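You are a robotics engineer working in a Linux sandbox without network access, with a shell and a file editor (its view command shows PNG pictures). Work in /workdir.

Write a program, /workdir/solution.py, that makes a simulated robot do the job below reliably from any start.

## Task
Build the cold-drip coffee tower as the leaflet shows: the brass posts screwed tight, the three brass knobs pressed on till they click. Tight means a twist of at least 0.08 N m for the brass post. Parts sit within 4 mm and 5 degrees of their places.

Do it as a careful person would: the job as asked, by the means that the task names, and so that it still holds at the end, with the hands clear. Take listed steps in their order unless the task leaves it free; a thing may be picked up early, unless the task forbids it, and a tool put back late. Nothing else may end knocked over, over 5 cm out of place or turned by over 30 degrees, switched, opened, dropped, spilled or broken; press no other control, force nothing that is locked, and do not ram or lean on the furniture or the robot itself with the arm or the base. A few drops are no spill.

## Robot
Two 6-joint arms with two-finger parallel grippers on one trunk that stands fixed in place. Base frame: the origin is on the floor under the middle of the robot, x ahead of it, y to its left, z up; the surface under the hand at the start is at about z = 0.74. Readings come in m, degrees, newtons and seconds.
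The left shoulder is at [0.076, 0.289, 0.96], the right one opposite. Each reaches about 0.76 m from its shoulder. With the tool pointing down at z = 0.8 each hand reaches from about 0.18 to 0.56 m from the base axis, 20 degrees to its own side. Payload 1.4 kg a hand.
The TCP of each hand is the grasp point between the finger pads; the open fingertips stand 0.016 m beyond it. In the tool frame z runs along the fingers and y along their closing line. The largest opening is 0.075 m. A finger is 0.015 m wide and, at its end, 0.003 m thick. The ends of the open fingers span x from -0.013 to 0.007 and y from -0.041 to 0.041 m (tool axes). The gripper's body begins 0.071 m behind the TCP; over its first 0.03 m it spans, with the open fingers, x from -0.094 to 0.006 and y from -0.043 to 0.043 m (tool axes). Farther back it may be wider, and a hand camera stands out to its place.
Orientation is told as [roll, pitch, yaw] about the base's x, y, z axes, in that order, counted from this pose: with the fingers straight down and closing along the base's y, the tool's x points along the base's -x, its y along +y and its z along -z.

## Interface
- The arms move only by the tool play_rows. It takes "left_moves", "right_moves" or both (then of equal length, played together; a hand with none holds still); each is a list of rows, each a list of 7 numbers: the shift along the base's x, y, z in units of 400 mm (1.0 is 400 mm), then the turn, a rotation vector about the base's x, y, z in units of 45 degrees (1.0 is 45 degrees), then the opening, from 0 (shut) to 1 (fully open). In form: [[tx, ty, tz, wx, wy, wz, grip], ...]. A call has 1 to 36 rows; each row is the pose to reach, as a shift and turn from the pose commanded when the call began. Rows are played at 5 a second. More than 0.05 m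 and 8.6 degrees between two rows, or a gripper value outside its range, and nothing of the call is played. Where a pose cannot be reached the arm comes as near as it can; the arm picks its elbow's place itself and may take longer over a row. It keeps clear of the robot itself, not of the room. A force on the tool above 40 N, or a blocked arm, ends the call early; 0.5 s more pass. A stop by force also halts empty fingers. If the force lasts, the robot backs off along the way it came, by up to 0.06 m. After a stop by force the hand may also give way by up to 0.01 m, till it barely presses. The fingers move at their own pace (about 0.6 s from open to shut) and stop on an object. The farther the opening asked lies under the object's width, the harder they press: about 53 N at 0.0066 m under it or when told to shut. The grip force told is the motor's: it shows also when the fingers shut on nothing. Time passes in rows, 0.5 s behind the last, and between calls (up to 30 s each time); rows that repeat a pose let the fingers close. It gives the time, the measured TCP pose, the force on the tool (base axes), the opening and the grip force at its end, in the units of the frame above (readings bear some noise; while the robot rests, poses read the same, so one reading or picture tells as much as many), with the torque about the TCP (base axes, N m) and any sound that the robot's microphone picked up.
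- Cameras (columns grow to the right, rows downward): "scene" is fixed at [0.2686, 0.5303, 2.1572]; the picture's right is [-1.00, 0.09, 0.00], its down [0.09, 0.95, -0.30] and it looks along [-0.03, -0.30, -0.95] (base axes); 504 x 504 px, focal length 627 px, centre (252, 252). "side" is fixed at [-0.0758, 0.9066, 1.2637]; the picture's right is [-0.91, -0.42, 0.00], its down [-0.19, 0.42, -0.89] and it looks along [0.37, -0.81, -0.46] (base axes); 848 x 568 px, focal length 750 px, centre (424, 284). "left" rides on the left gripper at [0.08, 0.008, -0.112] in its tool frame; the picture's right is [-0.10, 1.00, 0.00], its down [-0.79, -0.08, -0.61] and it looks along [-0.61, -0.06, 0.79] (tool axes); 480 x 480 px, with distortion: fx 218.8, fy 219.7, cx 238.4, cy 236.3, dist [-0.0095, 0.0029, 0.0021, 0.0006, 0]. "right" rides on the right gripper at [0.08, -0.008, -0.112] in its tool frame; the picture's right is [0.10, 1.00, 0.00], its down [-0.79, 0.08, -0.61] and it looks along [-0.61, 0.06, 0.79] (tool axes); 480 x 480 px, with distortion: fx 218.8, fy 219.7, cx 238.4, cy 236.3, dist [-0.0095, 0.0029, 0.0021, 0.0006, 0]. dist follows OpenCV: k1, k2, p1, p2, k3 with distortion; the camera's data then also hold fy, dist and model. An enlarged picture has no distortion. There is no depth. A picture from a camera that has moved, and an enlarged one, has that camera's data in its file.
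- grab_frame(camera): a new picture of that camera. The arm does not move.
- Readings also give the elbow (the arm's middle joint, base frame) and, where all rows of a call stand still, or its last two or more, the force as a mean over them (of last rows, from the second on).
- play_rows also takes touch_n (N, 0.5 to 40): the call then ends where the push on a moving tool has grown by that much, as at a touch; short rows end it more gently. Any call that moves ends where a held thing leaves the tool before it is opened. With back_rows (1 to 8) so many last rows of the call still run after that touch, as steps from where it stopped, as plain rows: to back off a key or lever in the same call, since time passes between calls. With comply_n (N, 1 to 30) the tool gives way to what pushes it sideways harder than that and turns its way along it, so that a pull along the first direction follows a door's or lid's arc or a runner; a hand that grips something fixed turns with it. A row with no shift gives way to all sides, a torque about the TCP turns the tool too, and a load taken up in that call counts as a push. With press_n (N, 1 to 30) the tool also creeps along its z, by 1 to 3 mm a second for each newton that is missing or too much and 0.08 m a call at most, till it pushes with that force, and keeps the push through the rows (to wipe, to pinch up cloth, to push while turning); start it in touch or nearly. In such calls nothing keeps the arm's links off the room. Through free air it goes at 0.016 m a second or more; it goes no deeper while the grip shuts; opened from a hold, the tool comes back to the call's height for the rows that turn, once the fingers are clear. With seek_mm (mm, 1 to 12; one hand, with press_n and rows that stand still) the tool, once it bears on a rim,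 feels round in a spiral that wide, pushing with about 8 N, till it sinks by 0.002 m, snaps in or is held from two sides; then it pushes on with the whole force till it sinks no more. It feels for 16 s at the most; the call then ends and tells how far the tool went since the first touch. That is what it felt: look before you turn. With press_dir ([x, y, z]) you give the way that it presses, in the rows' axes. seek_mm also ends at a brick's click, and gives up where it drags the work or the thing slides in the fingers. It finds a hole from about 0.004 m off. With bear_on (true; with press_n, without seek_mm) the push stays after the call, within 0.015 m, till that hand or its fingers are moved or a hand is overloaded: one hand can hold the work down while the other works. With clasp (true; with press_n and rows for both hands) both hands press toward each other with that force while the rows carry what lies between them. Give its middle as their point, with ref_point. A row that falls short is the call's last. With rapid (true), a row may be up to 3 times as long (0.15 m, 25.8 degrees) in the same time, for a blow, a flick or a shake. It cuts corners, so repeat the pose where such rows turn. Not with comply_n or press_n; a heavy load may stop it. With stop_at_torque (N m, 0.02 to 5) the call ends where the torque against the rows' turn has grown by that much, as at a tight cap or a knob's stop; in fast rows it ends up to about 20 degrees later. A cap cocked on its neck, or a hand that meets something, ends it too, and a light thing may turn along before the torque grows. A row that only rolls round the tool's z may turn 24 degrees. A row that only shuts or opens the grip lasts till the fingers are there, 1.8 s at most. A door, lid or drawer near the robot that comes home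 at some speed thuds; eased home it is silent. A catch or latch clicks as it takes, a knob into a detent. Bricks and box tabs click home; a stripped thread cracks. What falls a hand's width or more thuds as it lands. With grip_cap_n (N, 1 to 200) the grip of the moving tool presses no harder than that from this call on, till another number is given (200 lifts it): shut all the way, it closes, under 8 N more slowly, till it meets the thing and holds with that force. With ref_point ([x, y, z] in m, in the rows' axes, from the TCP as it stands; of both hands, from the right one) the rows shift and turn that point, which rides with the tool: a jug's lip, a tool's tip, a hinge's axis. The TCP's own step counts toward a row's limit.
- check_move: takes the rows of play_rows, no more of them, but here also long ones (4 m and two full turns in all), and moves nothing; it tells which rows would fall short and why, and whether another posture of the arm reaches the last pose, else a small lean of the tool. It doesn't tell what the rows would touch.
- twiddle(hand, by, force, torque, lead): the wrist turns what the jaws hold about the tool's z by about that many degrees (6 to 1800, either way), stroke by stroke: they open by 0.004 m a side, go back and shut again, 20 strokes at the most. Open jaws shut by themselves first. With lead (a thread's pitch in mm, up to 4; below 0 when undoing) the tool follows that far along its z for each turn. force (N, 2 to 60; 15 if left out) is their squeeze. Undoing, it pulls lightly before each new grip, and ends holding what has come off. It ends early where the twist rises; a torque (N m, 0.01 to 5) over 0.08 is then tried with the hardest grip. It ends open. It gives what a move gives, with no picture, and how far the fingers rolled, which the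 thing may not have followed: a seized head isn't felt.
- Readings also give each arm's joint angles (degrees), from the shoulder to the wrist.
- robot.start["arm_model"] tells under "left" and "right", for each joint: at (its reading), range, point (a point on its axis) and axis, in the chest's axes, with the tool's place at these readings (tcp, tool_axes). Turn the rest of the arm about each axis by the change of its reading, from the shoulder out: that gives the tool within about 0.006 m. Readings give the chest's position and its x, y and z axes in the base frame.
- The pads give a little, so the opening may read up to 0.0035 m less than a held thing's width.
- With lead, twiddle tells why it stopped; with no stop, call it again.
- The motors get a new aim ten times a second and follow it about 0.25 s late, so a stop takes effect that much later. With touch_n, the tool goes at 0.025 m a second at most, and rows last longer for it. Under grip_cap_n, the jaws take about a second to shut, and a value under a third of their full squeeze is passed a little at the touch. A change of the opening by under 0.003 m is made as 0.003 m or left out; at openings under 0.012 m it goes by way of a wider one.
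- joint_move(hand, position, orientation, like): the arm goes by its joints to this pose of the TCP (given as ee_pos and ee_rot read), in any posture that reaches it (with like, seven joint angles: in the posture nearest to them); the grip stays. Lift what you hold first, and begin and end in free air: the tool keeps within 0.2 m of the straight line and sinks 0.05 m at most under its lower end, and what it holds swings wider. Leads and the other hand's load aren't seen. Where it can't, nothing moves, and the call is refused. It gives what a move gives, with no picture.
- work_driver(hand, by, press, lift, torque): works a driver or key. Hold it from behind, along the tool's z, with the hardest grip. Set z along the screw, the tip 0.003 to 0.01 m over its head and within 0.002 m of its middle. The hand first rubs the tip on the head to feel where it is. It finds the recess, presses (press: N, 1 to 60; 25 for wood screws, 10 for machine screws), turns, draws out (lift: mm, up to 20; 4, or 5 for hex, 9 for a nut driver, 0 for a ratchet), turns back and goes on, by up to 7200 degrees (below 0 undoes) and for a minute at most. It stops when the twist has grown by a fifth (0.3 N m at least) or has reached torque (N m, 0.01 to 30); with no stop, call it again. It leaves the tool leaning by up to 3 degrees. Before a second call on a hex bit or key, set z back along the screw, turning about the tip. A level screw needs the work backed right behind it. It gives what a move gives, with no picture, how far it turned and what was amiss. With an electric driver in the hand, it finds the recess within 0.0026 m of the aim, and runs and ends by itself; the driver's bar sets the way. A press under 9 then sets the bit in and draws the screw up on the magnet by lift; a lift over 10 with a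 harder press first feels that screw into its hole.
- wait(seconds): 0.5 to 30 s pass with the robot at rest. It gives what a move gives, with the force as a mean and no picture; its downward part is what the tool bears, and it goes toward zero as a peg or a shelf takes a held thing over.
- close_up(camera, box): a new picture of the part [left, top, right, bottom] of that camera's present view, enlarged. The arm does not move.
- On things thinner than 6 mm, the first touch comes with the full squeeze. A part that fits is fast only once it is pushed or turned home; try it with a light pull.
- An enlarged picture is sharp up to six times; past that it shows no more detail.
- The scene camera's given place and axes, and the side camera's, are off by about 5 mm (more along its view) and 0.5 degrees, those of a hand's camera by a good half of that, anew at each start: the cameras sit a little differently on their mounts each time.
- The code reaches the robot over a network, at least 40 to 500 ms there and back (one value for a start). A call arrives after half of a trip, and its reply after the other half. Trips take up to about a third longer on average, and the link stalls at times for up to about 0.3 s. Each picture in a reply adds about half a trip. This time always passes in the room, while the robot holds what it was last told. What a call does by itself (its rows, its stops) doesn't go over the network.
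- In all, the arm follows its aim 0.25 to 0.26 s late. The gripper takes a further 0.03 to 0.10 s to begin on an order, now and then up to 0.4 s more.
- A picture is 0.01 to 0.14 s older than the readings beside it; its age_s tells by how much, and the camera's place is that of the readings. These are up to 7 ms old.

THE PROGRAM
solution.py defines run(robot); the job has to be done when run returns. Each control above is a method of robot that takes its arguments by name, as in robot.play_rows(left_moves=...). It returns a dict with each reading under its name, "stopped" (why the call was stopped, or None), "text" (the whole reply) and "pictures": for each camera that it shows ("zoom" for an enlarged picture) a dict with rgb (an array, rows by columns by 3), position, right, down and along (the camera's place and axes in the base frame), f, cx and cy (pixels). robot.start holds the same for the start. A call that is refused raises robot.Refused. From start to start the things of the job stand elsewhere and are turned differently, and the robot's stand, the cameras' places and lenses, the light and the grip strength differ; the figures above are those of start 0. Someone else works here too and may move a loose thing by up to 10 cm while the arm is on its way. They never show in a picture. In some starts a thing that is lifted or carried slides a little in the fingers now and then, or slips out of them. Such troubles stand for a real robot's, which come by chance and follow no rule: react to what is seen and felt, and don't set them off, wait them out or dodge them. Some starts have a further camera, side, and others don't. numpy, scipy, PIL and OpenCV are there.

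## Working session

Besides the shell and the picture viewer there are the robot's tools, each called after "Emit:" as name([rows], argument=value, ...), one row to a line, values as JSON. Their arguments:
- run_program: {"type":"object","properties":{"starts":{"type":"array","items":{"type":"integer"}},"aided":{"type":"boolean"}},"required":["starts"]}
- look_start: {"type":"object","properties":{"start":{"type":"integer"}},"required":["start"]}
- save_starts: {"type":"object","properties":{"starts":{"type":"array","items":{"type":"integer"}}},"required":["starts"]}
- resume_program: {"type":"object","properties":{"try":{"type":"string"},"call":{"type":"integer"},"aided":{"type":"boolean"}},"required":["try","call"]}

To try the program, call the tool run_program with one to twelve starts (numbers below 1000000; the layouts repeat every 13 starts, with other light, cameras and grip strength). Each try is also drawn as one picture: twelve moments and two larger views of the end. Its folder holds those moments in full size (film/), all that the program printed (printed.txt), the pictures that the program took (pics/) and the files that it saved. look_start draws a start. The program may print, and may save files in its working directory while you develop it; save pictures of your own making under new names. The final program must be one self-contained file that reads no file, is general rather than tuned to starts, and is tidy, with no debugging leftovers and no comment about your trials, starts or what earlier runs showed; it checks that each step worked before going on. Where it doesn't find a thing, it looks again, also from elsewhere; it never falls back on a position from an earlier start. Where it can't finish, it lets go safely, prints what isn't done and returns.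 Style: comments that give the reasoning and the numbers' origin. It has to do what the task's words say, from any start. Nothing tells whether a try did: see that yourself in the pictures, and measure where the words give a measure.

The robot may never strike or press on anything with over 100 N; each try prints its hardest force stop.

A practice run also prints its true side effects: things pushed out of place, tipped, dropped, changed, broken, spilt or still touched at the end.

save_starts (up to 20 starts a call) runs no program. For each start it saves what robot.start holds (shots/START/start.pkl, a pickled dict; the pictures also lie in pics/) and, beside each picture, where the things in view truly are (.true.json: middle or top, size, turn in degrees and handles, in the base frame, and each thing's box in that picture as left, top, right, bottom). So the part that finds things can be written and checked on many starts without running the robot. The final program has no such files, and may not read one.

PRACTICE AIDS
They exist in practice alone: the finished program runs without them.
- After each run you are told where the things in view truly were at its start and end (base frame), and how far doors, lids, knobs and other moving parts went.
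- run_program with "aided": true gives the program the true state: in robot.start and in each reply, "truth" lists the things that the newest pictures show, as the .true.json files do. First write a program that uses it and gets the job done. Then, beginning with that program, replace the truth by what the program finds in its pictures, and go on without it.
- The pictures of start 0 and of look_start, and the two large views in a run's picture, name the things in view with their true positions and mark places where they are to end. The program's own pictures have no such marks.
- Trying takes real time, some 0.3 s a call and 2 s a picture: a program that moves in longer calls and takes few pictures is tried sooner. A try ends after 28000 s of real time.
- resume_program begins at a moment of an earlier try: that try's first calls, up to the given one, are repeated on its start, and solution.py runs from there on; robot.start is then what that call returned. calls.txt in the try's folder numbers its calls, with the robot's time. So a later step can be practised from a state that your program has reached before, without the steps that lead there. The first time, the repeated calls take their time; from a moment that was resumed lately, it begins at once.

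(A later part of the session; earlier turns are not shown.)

View /workdir/pics/a.png

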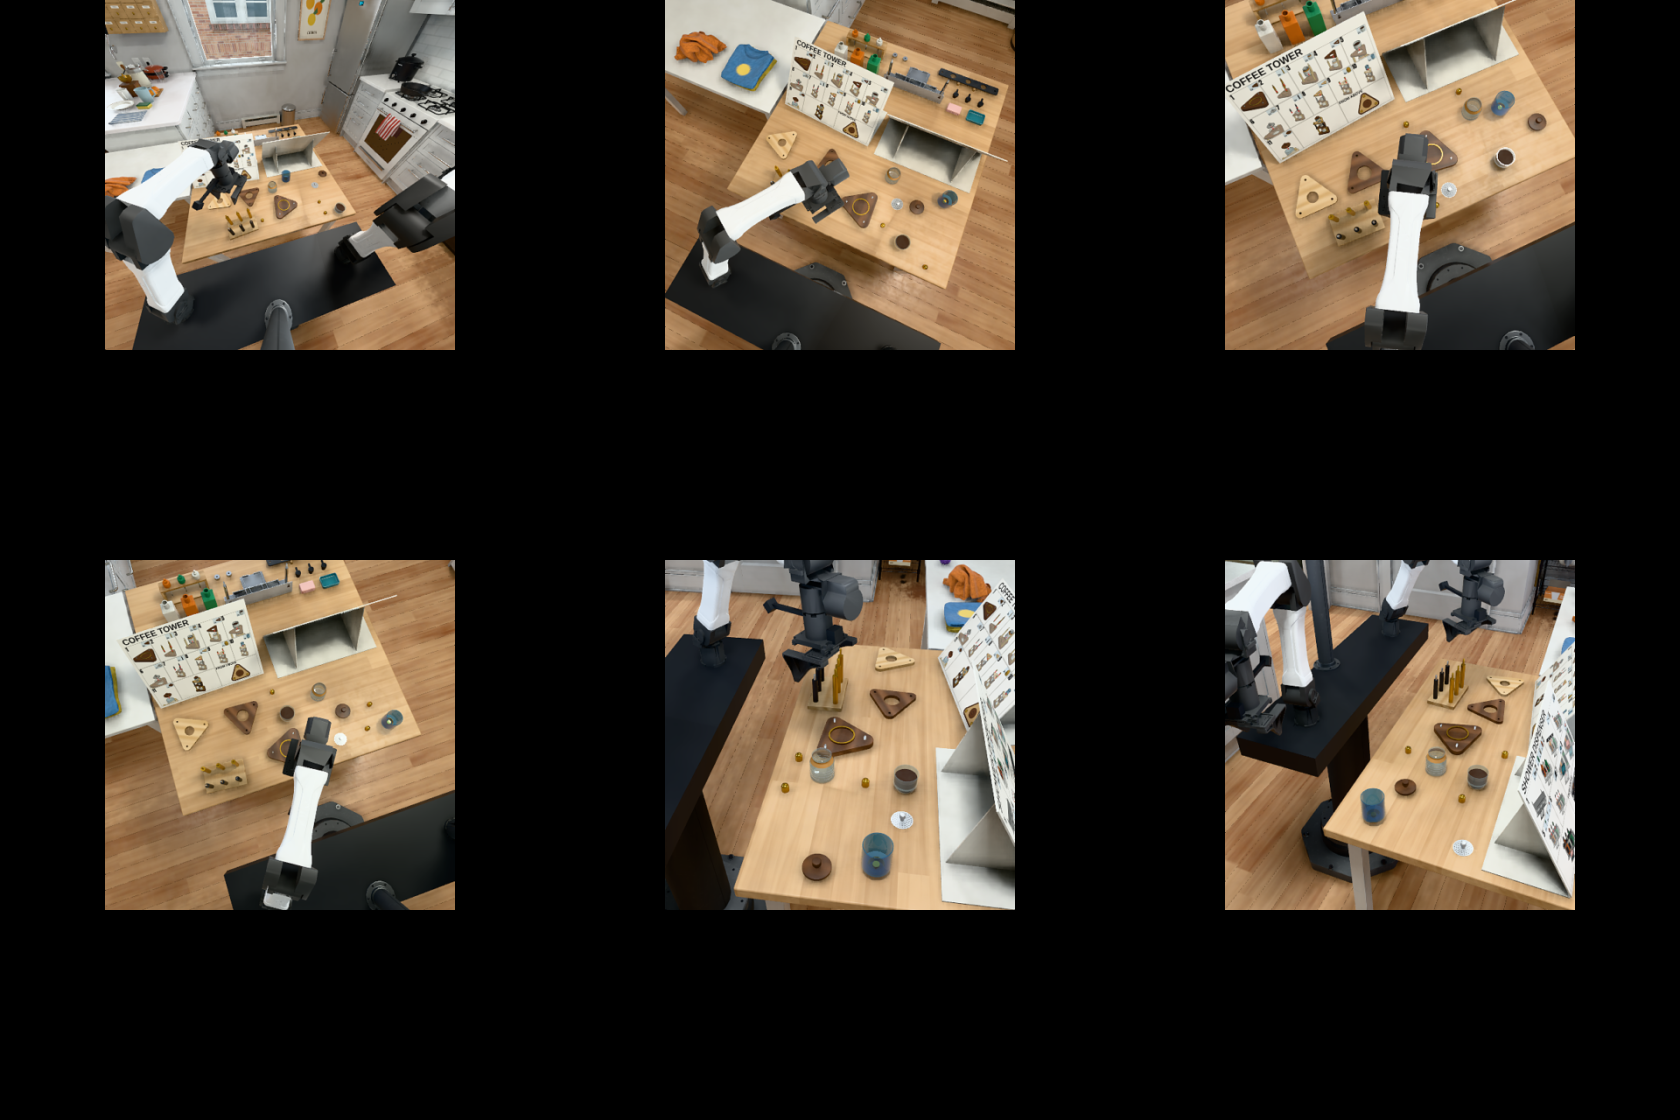

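```bash
cd /workdir; ls; ls src dev runs; cat mk.sh; wc -l src/*
```

```text
dev
mk.sh
pics
rect_side.py
runs
shots
solution.py
src
start0
dev:
an1.py
an10.py
an11.py
an12.py
an13.py
an14.py
an15.py
an2.py
an3.py
an4.py
an5.py
an6.py
an7.py
an8.py
an9.py
ba.pkl
common.py
exp1.py
exp2.py
exp3.py
exp4.py
exp5.py
exp6.py
exp7.py
hook.py
kin0.py
lib.py
mont.py
poses1.pkl
shapefit.py
vis0.py

runs:
002_start10
003_start4
004_start3
004_start4
004_start8
005_start15
005_start4
005_start6
007_start15
007_start6
008_start1
008_start11
009_start1
010_start15
010_start4
010_start6
011_start4
012_start26
012_start27
012_start28
012_start29
012_start30
012_start31
012_start32
013_start33
013_start34
013_start35
013_start36
013_start37
013_start38

src:
a_geom.py
b_shapes.py
c_vision.py
d_arm.py
#!/bin/bash
cd /workdir; cat src/a_geom.py src/b_shapes.py src/c_vision.py src/d_arm.py dev/hook.py "$@" > solution.py; python3 -c "import solution"
   93 src/a_geom.py
  177 src/b_shapes.py
  159 src/c_vision.py
  267 src/d_arm.py
  696 total
```

```bash
cd /workdir; cat src/a_geom.py src/b_shapes.py
```

```text
import cv2
import numpy as np
from scipy.optimize import least_squares
from scipy.spatial import ConvexHull
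from scipy.spatial.transform import Rotation

MM = 0.001
DEG = np.pi / 180
UP = np.array([0.0, 0.0, 1.0])
DOWN = np.diag([-1.0, 1.0, -1.0])  # tool axes at roll = pitch = yaw = 0
TABLE = 0.74  # given; the hands' calibration absorbs what is left over


class Trouble(Exception):
    """A step did not work out."""


# --------------------------------------------------------------------- poses

def rot(vector):
    return cv2.Rodrigues(np.asarray(vector, float))[0]


def rotvec(matrix):
    return Rotation.from_matrix(matrix).as_rotvec()


def pose(position=(0, 0, 0), rotation=np.eye(3)):
    T = np.eye(4)
    T[:3, :3], T[:3, 3] = rotation, position
    return T


def upright(x, y, z, yaw=0.0):
    return pose((x, y, z), rot(yaw * UP))


def inv(T):
    return pose(-T[:3, :3].T @ T[:3, 3], T[:3, :3].T)


def apply(T, points):
    return np.asarray(points) @ T[:3, :3].T + T[:3, 3]


def nudge(d):
    """The pose for a shift d[:3] and a turn d[3:]."""
    return pose(d[:3], rot(d[3:]))


def offset(A, B):
    """Shift and turn from A to B in A's axes: B = A @ nudge(offset(A, B))."""
    D = inv(A) @ B
    return np.r_[D[:3, 3], rotvec(D[:3, :3])]


def raised(T, dz):
    return pose((0, 0, dz)) @ T


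def yaw_of(T):
    return np.arctan2(T[1, 0] - T[0, 1], T[0, 0] + T[1, 1])


def lean_of(T):
    return np.arccos(np.clip(T[2, 2], -1, 1))


def levelled(T):
    return upright(*T[:3, 3], yaw_of(T))


def wrap(angle, period=2 * np.pi):
    return (angle + period / 2) % period - period / 2


def heading(yaw):
    return np.array([np.cos(yaw), np.sin(yaw), 0.0])


def tool_pose(position, yaw, tilt):
    """Fingers pointing down and, by `tilt`, toward `yaw`; they close level."""
    return pose(position, rot(yaw * UP) @ rot((0, -tilt, 0)) @ DOWN)


def unit(v):
    return v / (np.linalg.norm(v, axis=-1, keepdims=True) + 1e-12)


def apart(A, B):
    """Level distance between two poses."""
    return np.linalg.norm(A[:2, 3] - B[:2, 3])


# -------------------------------------------------------------------- shapes
# All sizes are in mm and were measured on enlarged pictures of the kit.  A
# shape's origin is the middle of its underside.

CORNERS = 60 * MM * np.array([heading(a * DEG) for a in (0, 120, 240)])
BASE_TOP, BRASS_BODY, BLACK_BODY, SHELF = 18 * MM, 90 * MM, 72 * MM, 10 * MM
RACK_TOP = 14 * MM


def circle(r, z, count):
    """Points of a level circle and their tangents."""
    a = (np.arange(count) + 0.5) * 2 * np.pi / count
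    c, s = np.cos(a), np.sin(a)
    return np.c_[r * c, r * s, np.full(count, z)], np.c_[-s, c, 0 * a]


def segment(a, b, count):
    t = (np.arange(count)[:, None] + 0.5) / count
    return a + (b - a) * t, np.tile(unit(b - a), (count, 1))


def triangle(r):
    """Outline and outward normals of a plate whose corners have radius r."""
    points, normals = [], []
    for k in range(3):
        arc = np.array([heading((120 * k + a) * DEG) for a in np.linspace(-55, 55, 12)])
        side = np.tile(heading((120 * k + 60) * DEG), (30, 1))
        points += [CORNERS[k] + r * arc, segment(CORNERS[k], CORNERS[(k + 1) % 3], 30)[0] + r * side]
        normals += [arc, side]
    return np.vstack(points), np.vstack(normals)


def solid(points):
    """The bounding planes of a convex body."""
    return np.unique(ConvexHull(points).equations.round(7), axis=0)


class Shape:
    """The edges a thing shows in a picture and the solids that hide edges."""

    def __init__(self):
        self.lines, self.walls, self.plates, self.solids = [], [], [], []

    def rim(self, r, z, weight=1.0, at=(0, 0, 0)):
        points, tangents = circle(r * MM, z * MM, int(np.clip(3 * r, 16, 72)))
        self.lines.append((points + at, tangents, weight))
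        return self

    def wall(self, r0, z0, r1, z1, weight=1.0, at=(0, 0, 0), opaque=True):
        """A cylinder or cone; its outline depends on where it is seen from."""
        r0, z0, r1, z1 = MM * np.array([r0, z0, r1, z1])
        if weight:
            self.walls.append((np.array(at, float), r0, z0, r1, z1, weight))
        if opaque:
            self.solids.append(solid(np.vstack([circle(r0, z0, 16)[0], circle(r1, z1, 16)[0]]) + at))
        return self

    def plate(self, r, thickness, bevel, foot):
        """A triangular plate; `foot` weighs its lower edge, which a shadow may blur."""
        points, normals = triangle((r - bevel) * MM)
        low, high = bevel * MM, (thickness - bevel) * MM
        self.plates.append((points, normals, low, high, bevel * MM, foot))
        core = triangle((r - bevel / 2) * MM)[0][::3]
        self.solids.append(solid(np.vstack([core + low / 2 * UP, core + (high + low / 2) * UP])))
        return self

    def add(self, other, at):
        """Take in another shape, shifted to `at`."""
        self.lines += [(p + at, d, w) for p, d, w in other.lines]
        self.walls += [(w[0] + at, *w[1:]) for w in other.walls]
        self.plates += [(p[0] + at, *p[1:]) for p in other.plates]
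        self.solids += [np.c_[s[:, :3], s[:, 3] - s[:, :3] @ at] for s in other.solids]
        return self

    def edges(self, eye):
        """Points, tangents and weights of all edges as seen from `eye`."""
        found = [(p, d, np.full(len(p), w)) for p, d, w in self.lines]
        for at, r0, z0, r1, z1, weight in self.walls:
            e = eye - at
            cos = (r0 + (r1 - r0) / (z1 - z0) * (e[2] - z0)) / (np.hypot(e[0], e[1]) + 1e-9)
            for sign in (-1, 1) if abs(cos) < 0.98 else ():
                out = heading(np.arctan2(e[1], e[0]) + sign * np.arccos(cos))
                p, d = segment(at + r0 * out + z0 * UP, at + r1 * out + z1 * UP,
                               max(2, int((z1 - z0) / (2 * MM) + 0.25)))
                found.append((p, d, np.full(len(p), weight)))
        for points, normals, low, high, bevel, foot in self.plates:
            tangents = np.c_[-normals[:, 1], normals[:, 0], normals[:, 2]]
            for z, sign, weight in ((high, 1, 1.0), (low, -1, foot)):
                sight = eye - points - z * UP
                out, up = unit(np.c_[(sight * normals).sum(1), sight[:, 2]]).T
                grazing = normals * abs(up)[:, None] + sign * abs(out)[:, None] * UP
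                keep = sign * out * up < 0
                found.append(((points + z * UP + bevel * grazing)[keep], tangents[keep],
                              np.full(keep.sum(), weight)))
        return [np.concatenate(column) for column in zip(*found)]


def base_shape(studs=(0, 1, 2)):
    shape = Shape().plate(21.85, 18, 2, foot=0.05).rim(33.57, 22.95).rim(30, 22.95)
    for k in studs:
        shape.wall(2.95, 19, 2.95, 27, 2, at=CORNERS[k]).rim(1.9, 29, 0.3, at=CORNERS[k])
    return shape


def shelf_shape(hole):
    shape = Shape().plate(15, 10, 0.1, foot=0.3).rim(hole, 10)
    for corner in CORNERS:
        shape.rim(3.55, 10, at=corner)
    return shape


def post_shape(body, pin):
    return (Shape().wall(7.41, 0, 7.41, body).rim(7.46, 0).rim(7.5, body)
            .wall(2.96, body, 2.96, body + pin - 2).wall(2.96, body + pin - 2, 1.7, body + pin)
            .rim(1.7, body + pin, 0.3))


def knob_shape():
    return (Shape().rim(8.95, 0).wall(8.88, 0, 8.88, 13.7).wall(8.88, 13.7, 7.5, 17.1).wall(7.5, 17.1, 4, 19.6)
            .rim(7.5, 17.1, 0.5).rim(4, 19.6, 0.5))


def carafe_shape():
    shape = Shape().wall(29, 2, 29, 46, 0.7, opaque=False).rim(28.5, 0.5, 0.3)
    return shape.wall(26.8, 50.3, 22.5, 63.3, 1.5).rim(26.8, 50.3).rim(22.5, 63.3).rim(22.9, 69, 0.5)


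def cup_shape():
    shape = Shape().wall(28, 18, 28, 48, opaque=False).rim(28, 48).rim(26, 48, 0.5)
    shape.wall(25.6, 20, 25.6, 36, 0.5).rim(25.6, 36).rim(28, 18, 0.5)
    return shape.wall(22, 2, 22, 18, 0.5).rim(21, 0, 0.3)


def screen_shape():
    shape = Shape().wall(23.6, 0, 23.6, 2, 0).rim(23.6, 2).wall(4, 2, 4, 11, 0.5)
    return shape.wall(6.5, 11, 6.5, 20.5).rim(6.2, 20.7, 0.5).rim(6.5, 11, 0.5)


def tank_shape():
    shape = Shape().wall(29, 18, 29, 78, opaque=False).rim(29, 78).rim(27, 78, 0.5)
    return shape.rim(29, 18, 0.5).wall(17.2, 3, 17.2, 18, 0.5).rim(17.2, 3, 0.3)


def lid_shape():
    shape = Shape().wall(29, 7, 29, 11.6).rim(29, 7, 0.5).rim(28.7, 11.9).wall(24, 0, 26, 7, 0.3)
    return shape.rim(24, 0, 0.2).wall(6, 12, 6, 20, 0).wall(9, 20, 9, 29.3, 0.5).rim(8.7, 29.7, 0.5)


SHAPES = {"base": base_shape(), "brass post": post_shape(89.9, 22), "black post": post_shape(71.9, 18),
          "dark shelf": shelf_shape(23), "pale shelf": shelf_shape(18), "knob": knob_shape(),
          "carafe": carafe_shape(), "cup": cup_shape(), "screen": screen_shape(),
          "tank": tank_shape(), "lid": lid_shape()}

# A finger in tool axes, as its camera shows it: at each z, the x of the pad's
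# far edge and the finger's thickness.  The near edge runs at x = 6.2.
FINGER = MM * np.array([(14.2, -5.75, 2.3), (6.2, -13.5, 4.0), (-6.8, -22.9, 6.0),
                        (-18.8, -30.3, 9.8), (-30.8, -38.0, 15.1), (-62.0, -58.0, 31.0)])


def finger_shape(width):
    shape = Shape()
    z, far, thick = FINGER.T
    for side in (-1, 1):
        inner = np.c_[far, np.full(len(z), side * width / 2), z]
        outer = np.c_[np.full(len(z), 6.2 * MM), side * (width / 2 + thick), z]
        tip = np.array([(4.5 * MM, side * (width / 2 + y * MM), 17.2 * MM) for y in (0.5, 2.5)])
        for line in (inner, outer):
            shape.lines += [(*segment(a, b, 5), 1.0) for a, b in zip(line[:4], line[1:5])]
        shape.lines.append((*segment(*tip, 3), 3.0))
        across = np.array([0, 1, 0])
        shape.solids.append(solid(np.vstack([tip, inner, outer, inner + (outer - inner) * across,
                                             outer + (inner - outer) * across])))
    body = [(x, y, z) for x in (-0.094, 0.008) for y in (-0.07, 0.07) for z in (-0.2, -0.058)]
    shape.solids.append(solid(np.array(body)))
    return shape
```

```bash
cd /workdir; cat src/c_vision.py
```

```text
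# -------------------------------------------------------------------- vision

def hidden(points, eye, solids, margin):
    """Which points lie behind one of the solids, grown by `margin`."""
    covered = np.zeros(len(points), bool)
    for planes in solids:
        height = points @ planes[:, :3].T + planes[:, 3] - margin
        rate = (eye - points) @ planes[:, :3].T
        t = -height / np.where(abs(rate) < 1e-12, 1e-12, rate)
        covered |= np.where(rate < 0, t, 0).max(1) < np.where(rate >= 0, t, 1).min(1)
    return covered


class Fit:
    """A shape's pose in camera axes, how firmly the picture fixes it, and the
    share of its edges (0 to 1) that the picture bears out."""

    def __init__(self, T, information=np.zeros((6, 6)), score=0.0, count=0):
        self.T, self.information, self.score, self.count = T, information, score, count


class View:
    """A picture, with the means to lay a shape's edges over it."""

    def __init__(self, picture):
        self.rgb = picture["rgb"]
        self.smooth = cv2.GaussianBlur(self.rgb.astype(np.float32), (0, 0), 0.8)
        self.focal = np.array([picture["f"], picture.get("fy", picture["f"])])
        self.centre = np.array([picture["cx"], picture["cy"]]) - 0.5  # to array indices
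        self.distortion = picture.get("dist")
        axes = np.c_[picture["right"], picture["down"], picture["along"]]
        self.told = pose(picture["position"], Rotation.from_matrix(axes).as_matrix())
        self.pose = self.told
        self.cover = []  # (shape, its pose in camera axes) of what stands in the way

    def pixels(self, points):
        u = points[..., :2] / np.maximum(points[..., 2:], 1e-3)
        if self.distortion is not None:
            k1, k2, p1, p2 = self.distortion[:4]
            x, y = u[..., 0], u[..., 1]
            r2 = np.minimum(x * x + y * y, 4)
            u = u * (1 + k1 * r2 + k2 * r2 * r2)[..., None] + np.stack(
                [2 * p1 * x * y + p2 * (r2 + 2 * x * x), p1 * (r2 + 2 * y * y) + 2 * p2 * x * y], -1)
        return u * self.focal + self.centre

    def contains(self, u):
        return ((u > 3) & (u < np.array(self.rgb.shape[1::-1]) - 4)).all(-1)

    def colours(self, u):
        u = u.astype(np.float32)
        return cv2.remap(self.smooth, u[..., 0], u[..., 1], cv2.INTER_LINEAR,
                         borderMode=cv2.BORDER_REPLICATE)

    def uncovered(self, points, cover=()):
        """Which points (camera axes) are in the picture and in plain sight."""
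        free = self.contains(self.pixels(points)) & (points[:, 2] > 0.02)
        for shape, T in [*self.cover, *cover]:
            free &= ~hidden(apply(inv(T), points), inv(T)[:3, 3], shape.solids, 0.8 * MM)
        return free

    def edges(self, shape, T, cover=()):
        """The visible edge points, their weights, pixels and image normals."""
        eye = inv(T)[:3, 3]
        points, tangents, weights = shape.edges(eye)
        keep = self.uncovered(apply(T, points), cover) & ~hidden(points, eye, shape.solids, -0.3 * MM)
        points, tangents = points[keep], tangents[keep]
        u = self.pixels(apply(T, points))
        along = unit(self.pixels(apply(T, points + 1e-4 * tangents)) - u)
        return points, weights[keep], u, along[:, ::-1] * (-1, 1)

    def nearest_edges(self, u, normals, span):
        """Per point, the strongest near colour step along its normal: (pixels off, strength)."""
        reach = int(min(2 * span.max(), 40)) + 3
        steps = np.arange(-reach, reach + 1)
        line = u[:, None] + steps[None, :, None] * normals[:, None]
        along = (normals[:, ::-1] * (1, -1))[:, None]
        colour = sum(self.colours(line + k * along) for k in (-2, 0, 2)) / 3
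        change = colour[:, 2:] - colour[:, :-2]
        grey = change.mean(-1, keepdims=True)
        # Hue counts double: shadows change only the brightness.
        size = np.sqrt(grey[..., 0] ** 2 + 4 * ((change - grey) ** 2).mean(-1))
        before, here, after = size[:, :-2], size[:, 1:-1], size[:, 2:]
        contrast = here / (colour[:, 2:-2].mean(-1) + 40)
        strength = np.where((here >= before) & (here > after), contrast / (contrast + 0.08), 0)
        place = steps[2:-2] + np.clip(0.5 * (before - after) / np.minimum(before - 2 * here + after, -1e-6),
                                      -0.5, 0.5)
        best = np.arange(len(u)), (strength * np.exp(-0.5 * (place / span[:, None]) ** 2)).argmax(1)
        return place[best], strength[best]

    def refine(self, shape, T, leeway, cover=(), spans=(3, 2, 1, 0.6, 0.4), prior=None):
        """Draw the shape onto the picture's edges, searching `spans` mm round by
        round.  `leeway` tells how far (m, rad; own axes) it may be from `prior`."""
        prior = T if prior is None else prior
        stiffness = np.diag(np.asarray(leeway, float) ** -2)
        for span in spans:
            points, weights, u, normals = self.edges(shape, T, cover)
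            if len(points) < 12:
                return Fit(T)
            scale = self.focal[0] * MM / apply(T, points)[:, 2]  # pixels per mm
            span = np.maximum(span * scale, 1.5)
            place, strength = self.nearest_edges(u, normals, span)
            goal = u + normals * place[:, None]
            slope = np.stack([((self.pixels(apply(T @ nudge(d), points)) - u) * normals).sum(1)
                              for d in 1e-5 * np.eye(6)], 1) / 1e-5
            # An edge is good to 0.15 mm and 0.4 pixels; four neighbours count as one.
            trust = weights * strength ** 2 / (4 * ((0.15 * scale) ** 2 + 0.4 ** 2))
            for _ in range(4):
                error = ((goal - self.pixels(apply(T, points))) * normals).sum(1)
                w = trust / (1 + (2 * error / span) ** 2) ** 2
                information = slope.T @ (slope * w[:, None])
                T = T @ nudge(np.linalg.solve(information + stiffness,
                                              slope.T @ (w * error) - stiffness @ offset(prior, T)))
        support = strength * np.exp(-0.5 * (error / np.maximum(0.3 * scale, 1)) ** 2)
        return Fit(T, information, np.average(support, weights=weights), len(points))

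    def sweep(self, shape, T, reach, cover=(), count=1):
        """Slide the shape's edges over the picture by up to `reach` m.  Gives,
        for the best matches, the turn of the camera that brings it there."""
        points, weights, u, normals = self.edges(shape, T, cover)
        if len(points) < 12:
            return [np.eye(4)]
        middle = apply(T, points).mean(0)
        scale = self.focal[0] / middle[2]
        stride = max(1, int(0.6 * MM * scale))
        reach = int(reach * scale / stride + 1) * stride
        image = cv2.GaussianBlur(np.log(self.smooth + 30), (0, 0), 0.6 * stride)
        image = 2 * image - image.mean(-1, keepdims=True)
        dx, dy = (cv2.Sobel(image, -1, *order) * stride / 8 for order in ((1, 0), (0, 1)))
        sector = np.rint(np.arctan2(normals[:, 1], normals[:, 0]) * 8 / np.pi).astype(int) % 8
        votes = np.zeros((2 * reach // stride + 1,) * 2, np.float32)
        for k in np.unique(sector):
            c, s = float(np.cos(k * np.pi / 8)), float(np.sin(k * np.pi / 8))
            across = np.sqrt(((c * dx + s * dy) ** 2).mean(-1)) - np.sqrt(((c * dy - s * dx) ** 2).mean(-1))
            across = np.maximum(across, 0)
            across = np.pad(across / (across + 0.03), reach)
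            for (x, y), w in zip(np.rint(u[sector == k]).astype(int), weights[sector == k]):
                votes += w * across[y:y + 2 * reach + 1:stride, x:x + 2 * reach + 1:stride]
        turns = []
        for _ in range(count):
            y, x = np.unravel_index(votes.argmax(), votes.shape)
            cv2.circle(votes, (int(x), int(y)), max(2, int(2 * MM * scale / stride)), 0, -1)
            ray = middle / middle[2]
            moved = ray + np.r_[(np.array([x, y]) * stride - reach) / self.focal, 0]
            turns.append(pose(rotation=rot(np.cross(unit(ray), unit(moved)))))
        return turns

    def find(self, shape, T, reach, leeway, cover=(), count=3):
        """The best fit within about `reach` m, across the line of sight, of T."""
        fits = []
        for turn in self.sweep(shape, T, reach, cover, count):
            # Of all ways to get there, take the likeliest under the leeway.
            middle = self.edges(shape, T, cover)[0].mean(0) if turn[0, 0] < 1 else np.zeros(3)
            u = self.pixels(apply(T, middle))
            slope = np.stack([self.pixels(apply(T @ nudge(d), middle)) - u for d in 1e-5 * np.diag(leeway)], 1)
            step = np.linalg.pinv(slope / 1e-5) @ (self.pixels(apply(turn @ T, middle)) - u)
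            fits.append(self.refine(shape, T @ nudge(step * leeway), leeway, cover, prior=T))
        return max(fits, key=lambda fit: fit.score)
```

```bash
cd /workdir; cat src/d_arm.py; cat dev/hook.py
```

```text
# ---------------------------------------------------------------------- arms

JOINTS = [0, 1, 3, 4, 5, 6]  # the readings list a seventh joint that this arm lacks
FULL = 0.075  # widest opening
# Measured on the arm: how far friction makes each joint trail its command,
# its stiffness (N m per rad), how much it bends under load, and its play.
LAG = DEG * np.array([0.18, 0.7, 0.6, 0.4, 0.4, 0.38])
STIFFNESS = np.array([80.0, 80, 80, 10, 10, 10])
BENDING = DEG * np.array([0, 0.08, 0.08, 0.35, 0.35, 0])
PLAY = DEG * np.array([0.13, 0, 0, 0, 0.07, 0])
# Spread of the errors that change from start to start: shift of the whole arm,
# the joints' zeros, the camera's mount, and the bending of arm and wrist.
SPREAD = np.r_[[0.02] * 3, DEG * np.array([0.5, 1, 1, 3, 3, 3]), [3 * MM] * 3, [0.35 * DEG] * 3, 0.3, 0.5]


def cross(a, b):
    return a[..., [1, 2, 0]] * b[..., [2, 0, 1]] - a[..., [2, 0, 1]] * b[..., [1, 2, 0]]


class Arm:
    """One arm.  Poses are true ones: the readings corrected by a model of
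    their errors, which the hand's camera calibrates."""

    def __init__(self, robot, side):
        self.robot, self.side = robot, side
        start = robot.start
        model = start["arm_model"][side]
        chest = pose(start["chest position"], np.array(start["chest axes"]).T)
        self.zero = DEG * np.array(model["at"])[JOINTS]
        self.limits = DEG * np.array(model["range"])[JOINTS].T
        self.points = apply(chest, model["point"])[JOINTS]
        self.axes = unit(np.array(model["axis"])[JOINTS] @ chest[:3, :3].T)
        self.home = chest @ pose(model["tcp"], Rotation.from_matrix(np.array(model["tool_axes"]).T).as_matrix())
        self.lens = View(start["pictures"][side])
        self.told_mount = inv(self.home) @ self.lens.told
        self.errors = np.zeros(len(SPREAD))
        self.q, self.play = self.zero, np.zeros(6)
        self.command = None  # joint angles last asked for; None while unknown
        self.opening = FULL
        self.take(start)

    # Kinematics

    def chain(self, q):
        """Tool pose, joint axes and points on them for the angles q."""
        R, p = np.eye(3), np.zeros(3)
        axes, points = np.empty((6, 3)), np.empty((6, 3))
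        for k in range(6):
            axes[k], points[k] = R @ self.axes[k], R @ self.points[k] + p
            R = R @ rot(self.axes[k] * (q[k] - self.zero[k]))
            p = points[k] - R @ self.points[k]
        return pose(p, R) @ self.home, axes, points

    def jacobian(self, q):
        T, axes, points = self.chain(q)
        return T, np.c_[cross(axes, T[:3, 3] - points), axes].T

    def weight_torques(self, q):
        """Torque of the links' weight on each joint; masses of a typical 5 kg arm."""
        T, axes, p = self.chain(q)
        centres = np.array([p[0], (p[1] + p[2]) / 2, (p[2] + p[3]) / 2, (p[3] + p[4]) / 2, p[5],
                            apply(T, (-0.044, 0, -0.085))])
        weights = -9.81 * np.array([0, 1.3, 1.0, 0.45, 0.4, 0.7])[:, None] * UP
        return np.array([axes[k] @ cross(centres[k:] - p[k], weights[k:]).sum(0) for k in range(6)])

    def bias(self, torques, errors):
        """True less read joint angles."""
        return errors[3:9] + BENDING * torques * (1 + np.repeat(errors[15:], 3))

    def tool(self, q=None):
        """True tool pose, now or at the readings q."""
        q, play = (self.q, self.play) if q is None else (q, 0)
        return pose(self.errors[:3]) @ self.chain(q + play + self.bias(self.weight_torques(q), self.errors))[0]

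    @property
    def mount(self):
        return self.told_mount @ nudge(self.errors[9:15])

    def angles(self, T, q, margin=0.0):
        """Angles near q that put the uncorrected chain at T, or None."""
        last = np.inf
        for _ in range(30):
            here, jacobian = self.jacobian(q)
            error = np.r_[T[:3, 3] - here[:3, 3], cv2.Rodrigues(T[:3, :3] @ here[:3, :3].T)[0][:, 0]]
            size = abs(error).max()
            if size < 3e-5:
                return q
            if abs(last - size) < 1e-3 * size:
                break
            last = size
            step = np.linalg.solve(jacobian.T @ jacobian + 1e-5 * np.eye(6), jacobian.T @ error)
            q = np.clip(q + step * min(1, 0.5 / abs(step).max()), self.limits[0] + margin, self.limits[1] - margin)
        return None

    def solve(self, T, near=None, margin=1.5 * DEG):
        """The readings at which the tool truly is at T, or None."""
        q = self.q if near is None else near
        limits, goal = self.limits, pose(-self.errors[:3]) @ T
        for _ in range(2):
            bias = self.bias(self.weight_torques(q), self.errors)
            self.limits = limits + bias
            found = self.angles(goal, q + bias, margin)
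            self.limits = limits
            if found is None:
                return None
            q, step = found - bias, abs(found - bias - q).max()
            if step < 3 * DEG:
                break
        return q

    def bearing(self, T):
        """Direction from the shoulder to T."""
        return np.arctan2(T[1, 3] - self.points[0, 1], T[0, 3] - self.points[0, 0])

    # Motion

    def take(self, reply):
        """Keep a reply's readings."""
        def reading(name):
            return np.array(reply[f"{self.side}_{name}"], float)
        # Angles come in tenths of a degree; the position sharpens them.
        q = DEG * reading("joint angles")[JOINTS]
        T, jacobian = self.jacobian(q)
        J = jacobian[:3]
        q = q + J.T @ np.linalg.solve(J @ J.T + 0.01 * np.eye(3), reading("ee_pos") - T[:3, 3])
        self.play = np.clip(self.play - (q - self.q), -PLAY, PLAY)
        self.q, self.width, self.squeeze = q, float(reading("width")), float(reading("grip_force"))
        self.force = reading("mean force" if f"{self.side}_mean force" in reply else "wrist_force")
        self.moment, self.reply = reading("moment"), reply

    def jump(self, q):
        """Go to q by the robot's own joint move, which also makes the command known."""
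        T = self.chain(q)[0]
        angles = Rotation.from_matrix(T[:3, :3] @ DOWN).as_euler("xyz", degrees=True)
        self.take(self.robot.joint_move(hand=self.side, position=T[:3, 3].tolist(), orientation=angles.tolist(),
                                        like=np.insert(q / DEG, 2, 0).tolist()))
        self.command = q

    def send(self, commands, opening=None, **options):
        """Play joint commands, one a row; tells whether all were played."""
        if self.command is None:
            self.jump(self.q)
        self.opening = self.opening if opening is None else opening
        grip = float(np.clip(self.opening / FULL, 0, 1))
        limit = (2.8 if options.get("rapid") else 0.93) * np.array([0.05, 8.6 * DEG])
        path, last = [], self.command
        for q in np.clip(commands, self.limits[0] + 0.2 * DEG, self.limits[1] - 0.2 * DEG):
            d = offset(self.chain(last)[0], self.chain(q)[0])
            count = 1 + int(max(np.linalg.norm(d.reshape(2, 3), axis=1) / limit))
            path += list(np.linspace(last, q, count + 1)[1:])
            last = q
        for chunk in np.array_split(path, 1 + (len(path) - 1) // 36):
            origin = self.chain(self.command)[0]
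            rows = [[*(T[:3, 3] - origin[:3, 3]) / 0.4, *rotvec(T[:3, :3] @ origin[:3, :3].T) / (45 * DEG), grip]
                    for T in (self.chain(q)[0] for q in chunk)]
            reply = self.robot.play_rows(**{self.side + "_moves": np.array(rows).tolist()}, **options)
            self.take(reply)
            self.command = None if reply["stopped"] else chunk[-1]
            if reply["stopped"]:
                return False
        return True

    def trace(self, path, opening=None, push=np.zeros(6), **options):
        """Follow joint angles, leading each joint by its friction lag and by what
        it needs to give the wrench `push`."""
        if self.command is None:
            self.jump(self.q)
        lead, last, commands = np.clip(self.command - self.q, -LAG, LAG), self.q, []
        for q in path:
            moved = abs(q - last) > 0.08 * DEG
            lead = np.where(moved, np.sign(q - last) * LAG, lead)
            last = np.where(moved, q, last)
            commands.append(q + lead + self.jacobian(q)[1].T @ push / STIFFNESS)
        return self.send(commands, opening, **options)

    def line(self, goal, speed=0.15, start=None, near=None):
        """Joint angles, one a row, along a straight line to the true pose `goal`; or None."""
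        start = self.tool() if start is None else start
        d = offset(start, goal)
        count = 1 + int(max(np.linalg.norm(d[:3]) / (0.2 * speed), np.linalg.norm(d[3:]) / (7.5 * DEG)))
        path = [self.q if near is None else near]
        for t in np.arange(1, count + 1) / count:
            path.append(self.solve(start @ nudge(t * d), path[-1]))
            if path[-1] is None:
                return None
        return path[1:]

    def move(self, goal, speed=0.15, **options):
        path = self.line(goal, speed)
        if path is None:
            raise Trouble(f"the {self.side} hand cannot reach {goal[:3, 3].round(3)}")
        return self.trace([q - self.play for q in path], **options)

    def settle(self, goal, point=(0, 0, 0), tolerance=0.6 * MM, tries=6):
        """Bring `point` (tool axes) to where it is with the tool at `goal`.  The
        joints stick and slip by about a millimetre, so this may take a few goes."""
        target = apply(goal, point)
        extra = np.zeros(6)
        for k in range(tries + 1):
            error = (target - apply(self.tool(), point)) * (1, 1, 0.4)
            turn = np.linalg.norm(offset(self.tool(), goal)[3:])
            if k == tries or (np.linalg.norm(error) < tolerance * (1 + 0.1 * k) and turn < 1.0 * DEG):
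                return np.linalg.norm(error)
            q = self.solve(goal)
            if q is None:
                raise Trouble(f"the {self.side} hand cannot reach {goal[:3, 3].round(3)}")
            before, want = self.q, q - self.play - self.q
            want += np.sign(want) * PLAY + self.play
            needed = abs(want) > 0.1 * DEG
            extra = np.where(np.sign(extra) == np.sign(want), extra, 0)
            self.send([np.where(needed, self.q + want + np.sign(want) * LAG + extra, self.command)])
            stuck = needed & (abs(self.q - before) < 0.06 * DEG)
            extra = np.where(stuck, extra + np.sign(want) * 0.3 * LAG, 0)

    def grip(self, opening, **options):
        self.send([self.q if self.command is None else self.command], opening, **options)

    # Sight

    def look(self, points=None):
        """A picture, enlarged round the true world points if any are given."""
        box = None
        if points is not None:
            u = self.lens.pixels(apply(inv(self.tool() @ self.mount), points))
            size = np.array(self.lens.rgb.shape[1::-1])
            half = np.clip(np.ptp(u, axis=0).max() / 2, 40, size.min() / 2)  # sharp up to six times
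            middle = np.clip((u.min(0) + u.max(0)) / 2, half, size - half)
            box = np.r_[middle - half, middle + half].astype(int).tolist()
        if box is None:
            view = View(self.robot.grab_frame(camera=self.side)["pictures"][self.side])
        else:
            view = View(self.robot.close_up(camera=self.side, box=box)["pictures"]["zoom"])
        # The arm may have crept on since its last reading; the picture tells by how much.
        T, jacobian = self.jacobian(self.q)
        now = view.told @ inv(self.told_mount)
        crept = np.r_[now[:3, 3] - T[:3, 3], 0.2 * rotvec(now[:3, :3] @ T[:3, :3].T)]
        jacobian[3:] *= 0.2
        step = np.linalg.solve(jacobian.T @ jacobian + 1e-4 * np.eye(6), jacobian.T @ crept)
        self.q, self.play = self.q + step, np.clip(self.play - step, -PLAY, PLAY)
        view.pose = self.tool() @ self.mount
        view.cover = [(finger_shape(self.width), inv(self.mount))]
        return view

    def calibrate(self, sightings, fingers):
        """Fit the error model to sightings (q, play, fit, true pose of the thing)
        and to a fit of the fingers."""
        def whitening(fit, floor):
            spread = np.linalg.inv(fit.information + np.eye(6)) + np.diag(np.repeat(floor, 3) ** 2)
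            return np.linalg.inv(np.linalg.cholesky(spread))
        # The model leaves about 0.5 mm and 0.12 degrees unexplained.
        scales = [whitening(fit, (0.5 * MM, 0.12 * DEG)) for _, _, fit, _ in sightings]
        torques = [self.weight_torques(q) for q, _, _, _ in sightings]
        finger_scale = whitening(fingers, (0.3 * MM, 0.3 * DEG))

        def residuals(errors):
            mount = self.told_mount @ nudge(errors[9:15])
            rows = [finger_scale @ offset(fingers.T, inv(mount))]
            for (q, play, fit, thing), scale, torque in zip(sightings, scales, torques):
                camera = pose(errors[:3]) @ self.chain(q + play + self.bias(torque, errors))[0] @ mount
                rows.append(scale @ offset(fit.T, inv(camera) @ thing))
            rows = np.concatenate(rows)
            return np.r_[rows / (1 + rows ** 2 / 9) ** 0.25, errors / SPREAD]
        result = least_squares(residuals, self.errors, x_scale=SPREAD, max_nfev=30)
        self.errors = result.x
        return np.linalg.norm(result.fun[6:-len(SPREAD)].reshape(-1, 6), axis=1)


# ---- development hooks (not part of the final program)
import pickle, time, os, functools
np.set_printoptions(precision=2,suppress=True,linewidth=220)
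U6=np.array([1e3]*3+[1/DEG]*3)
_N=[0]
def overlay(view,items,k=1):
    im=cv2.resize(view.rgb[:,:,::-1],None,fx=k,fy=k,interpolation=cv2.INTER_CUBIC) if k!=1 else view.rgb[:,:,::-1].copy()
    for (shape,T,cover),col in zip(items,[(0,255,0),(255,0,255),(255,255,0),(0,0,255)]*9):
        P,W,u,n=view.edges(shape,T,cover)
        for p in u: cv2.circle(im,tuple(np.rint(((p+.5)*k-.5)*4).astype(int).tolist()),2,col,-1,cv2.LINE_AA,2)
    return im
def snap(view,items,name):
    _N[0]+=1; os.makedirs('dbg',exist_ok=True)
    im=overlay(view,items); cv2.putText(im,f'{_N[0]} {name}',(3,14),0,.45,(0,0,255),1)
    cv2.imwrite(f'dbg/{_N[0]:03d}.png',im)
```

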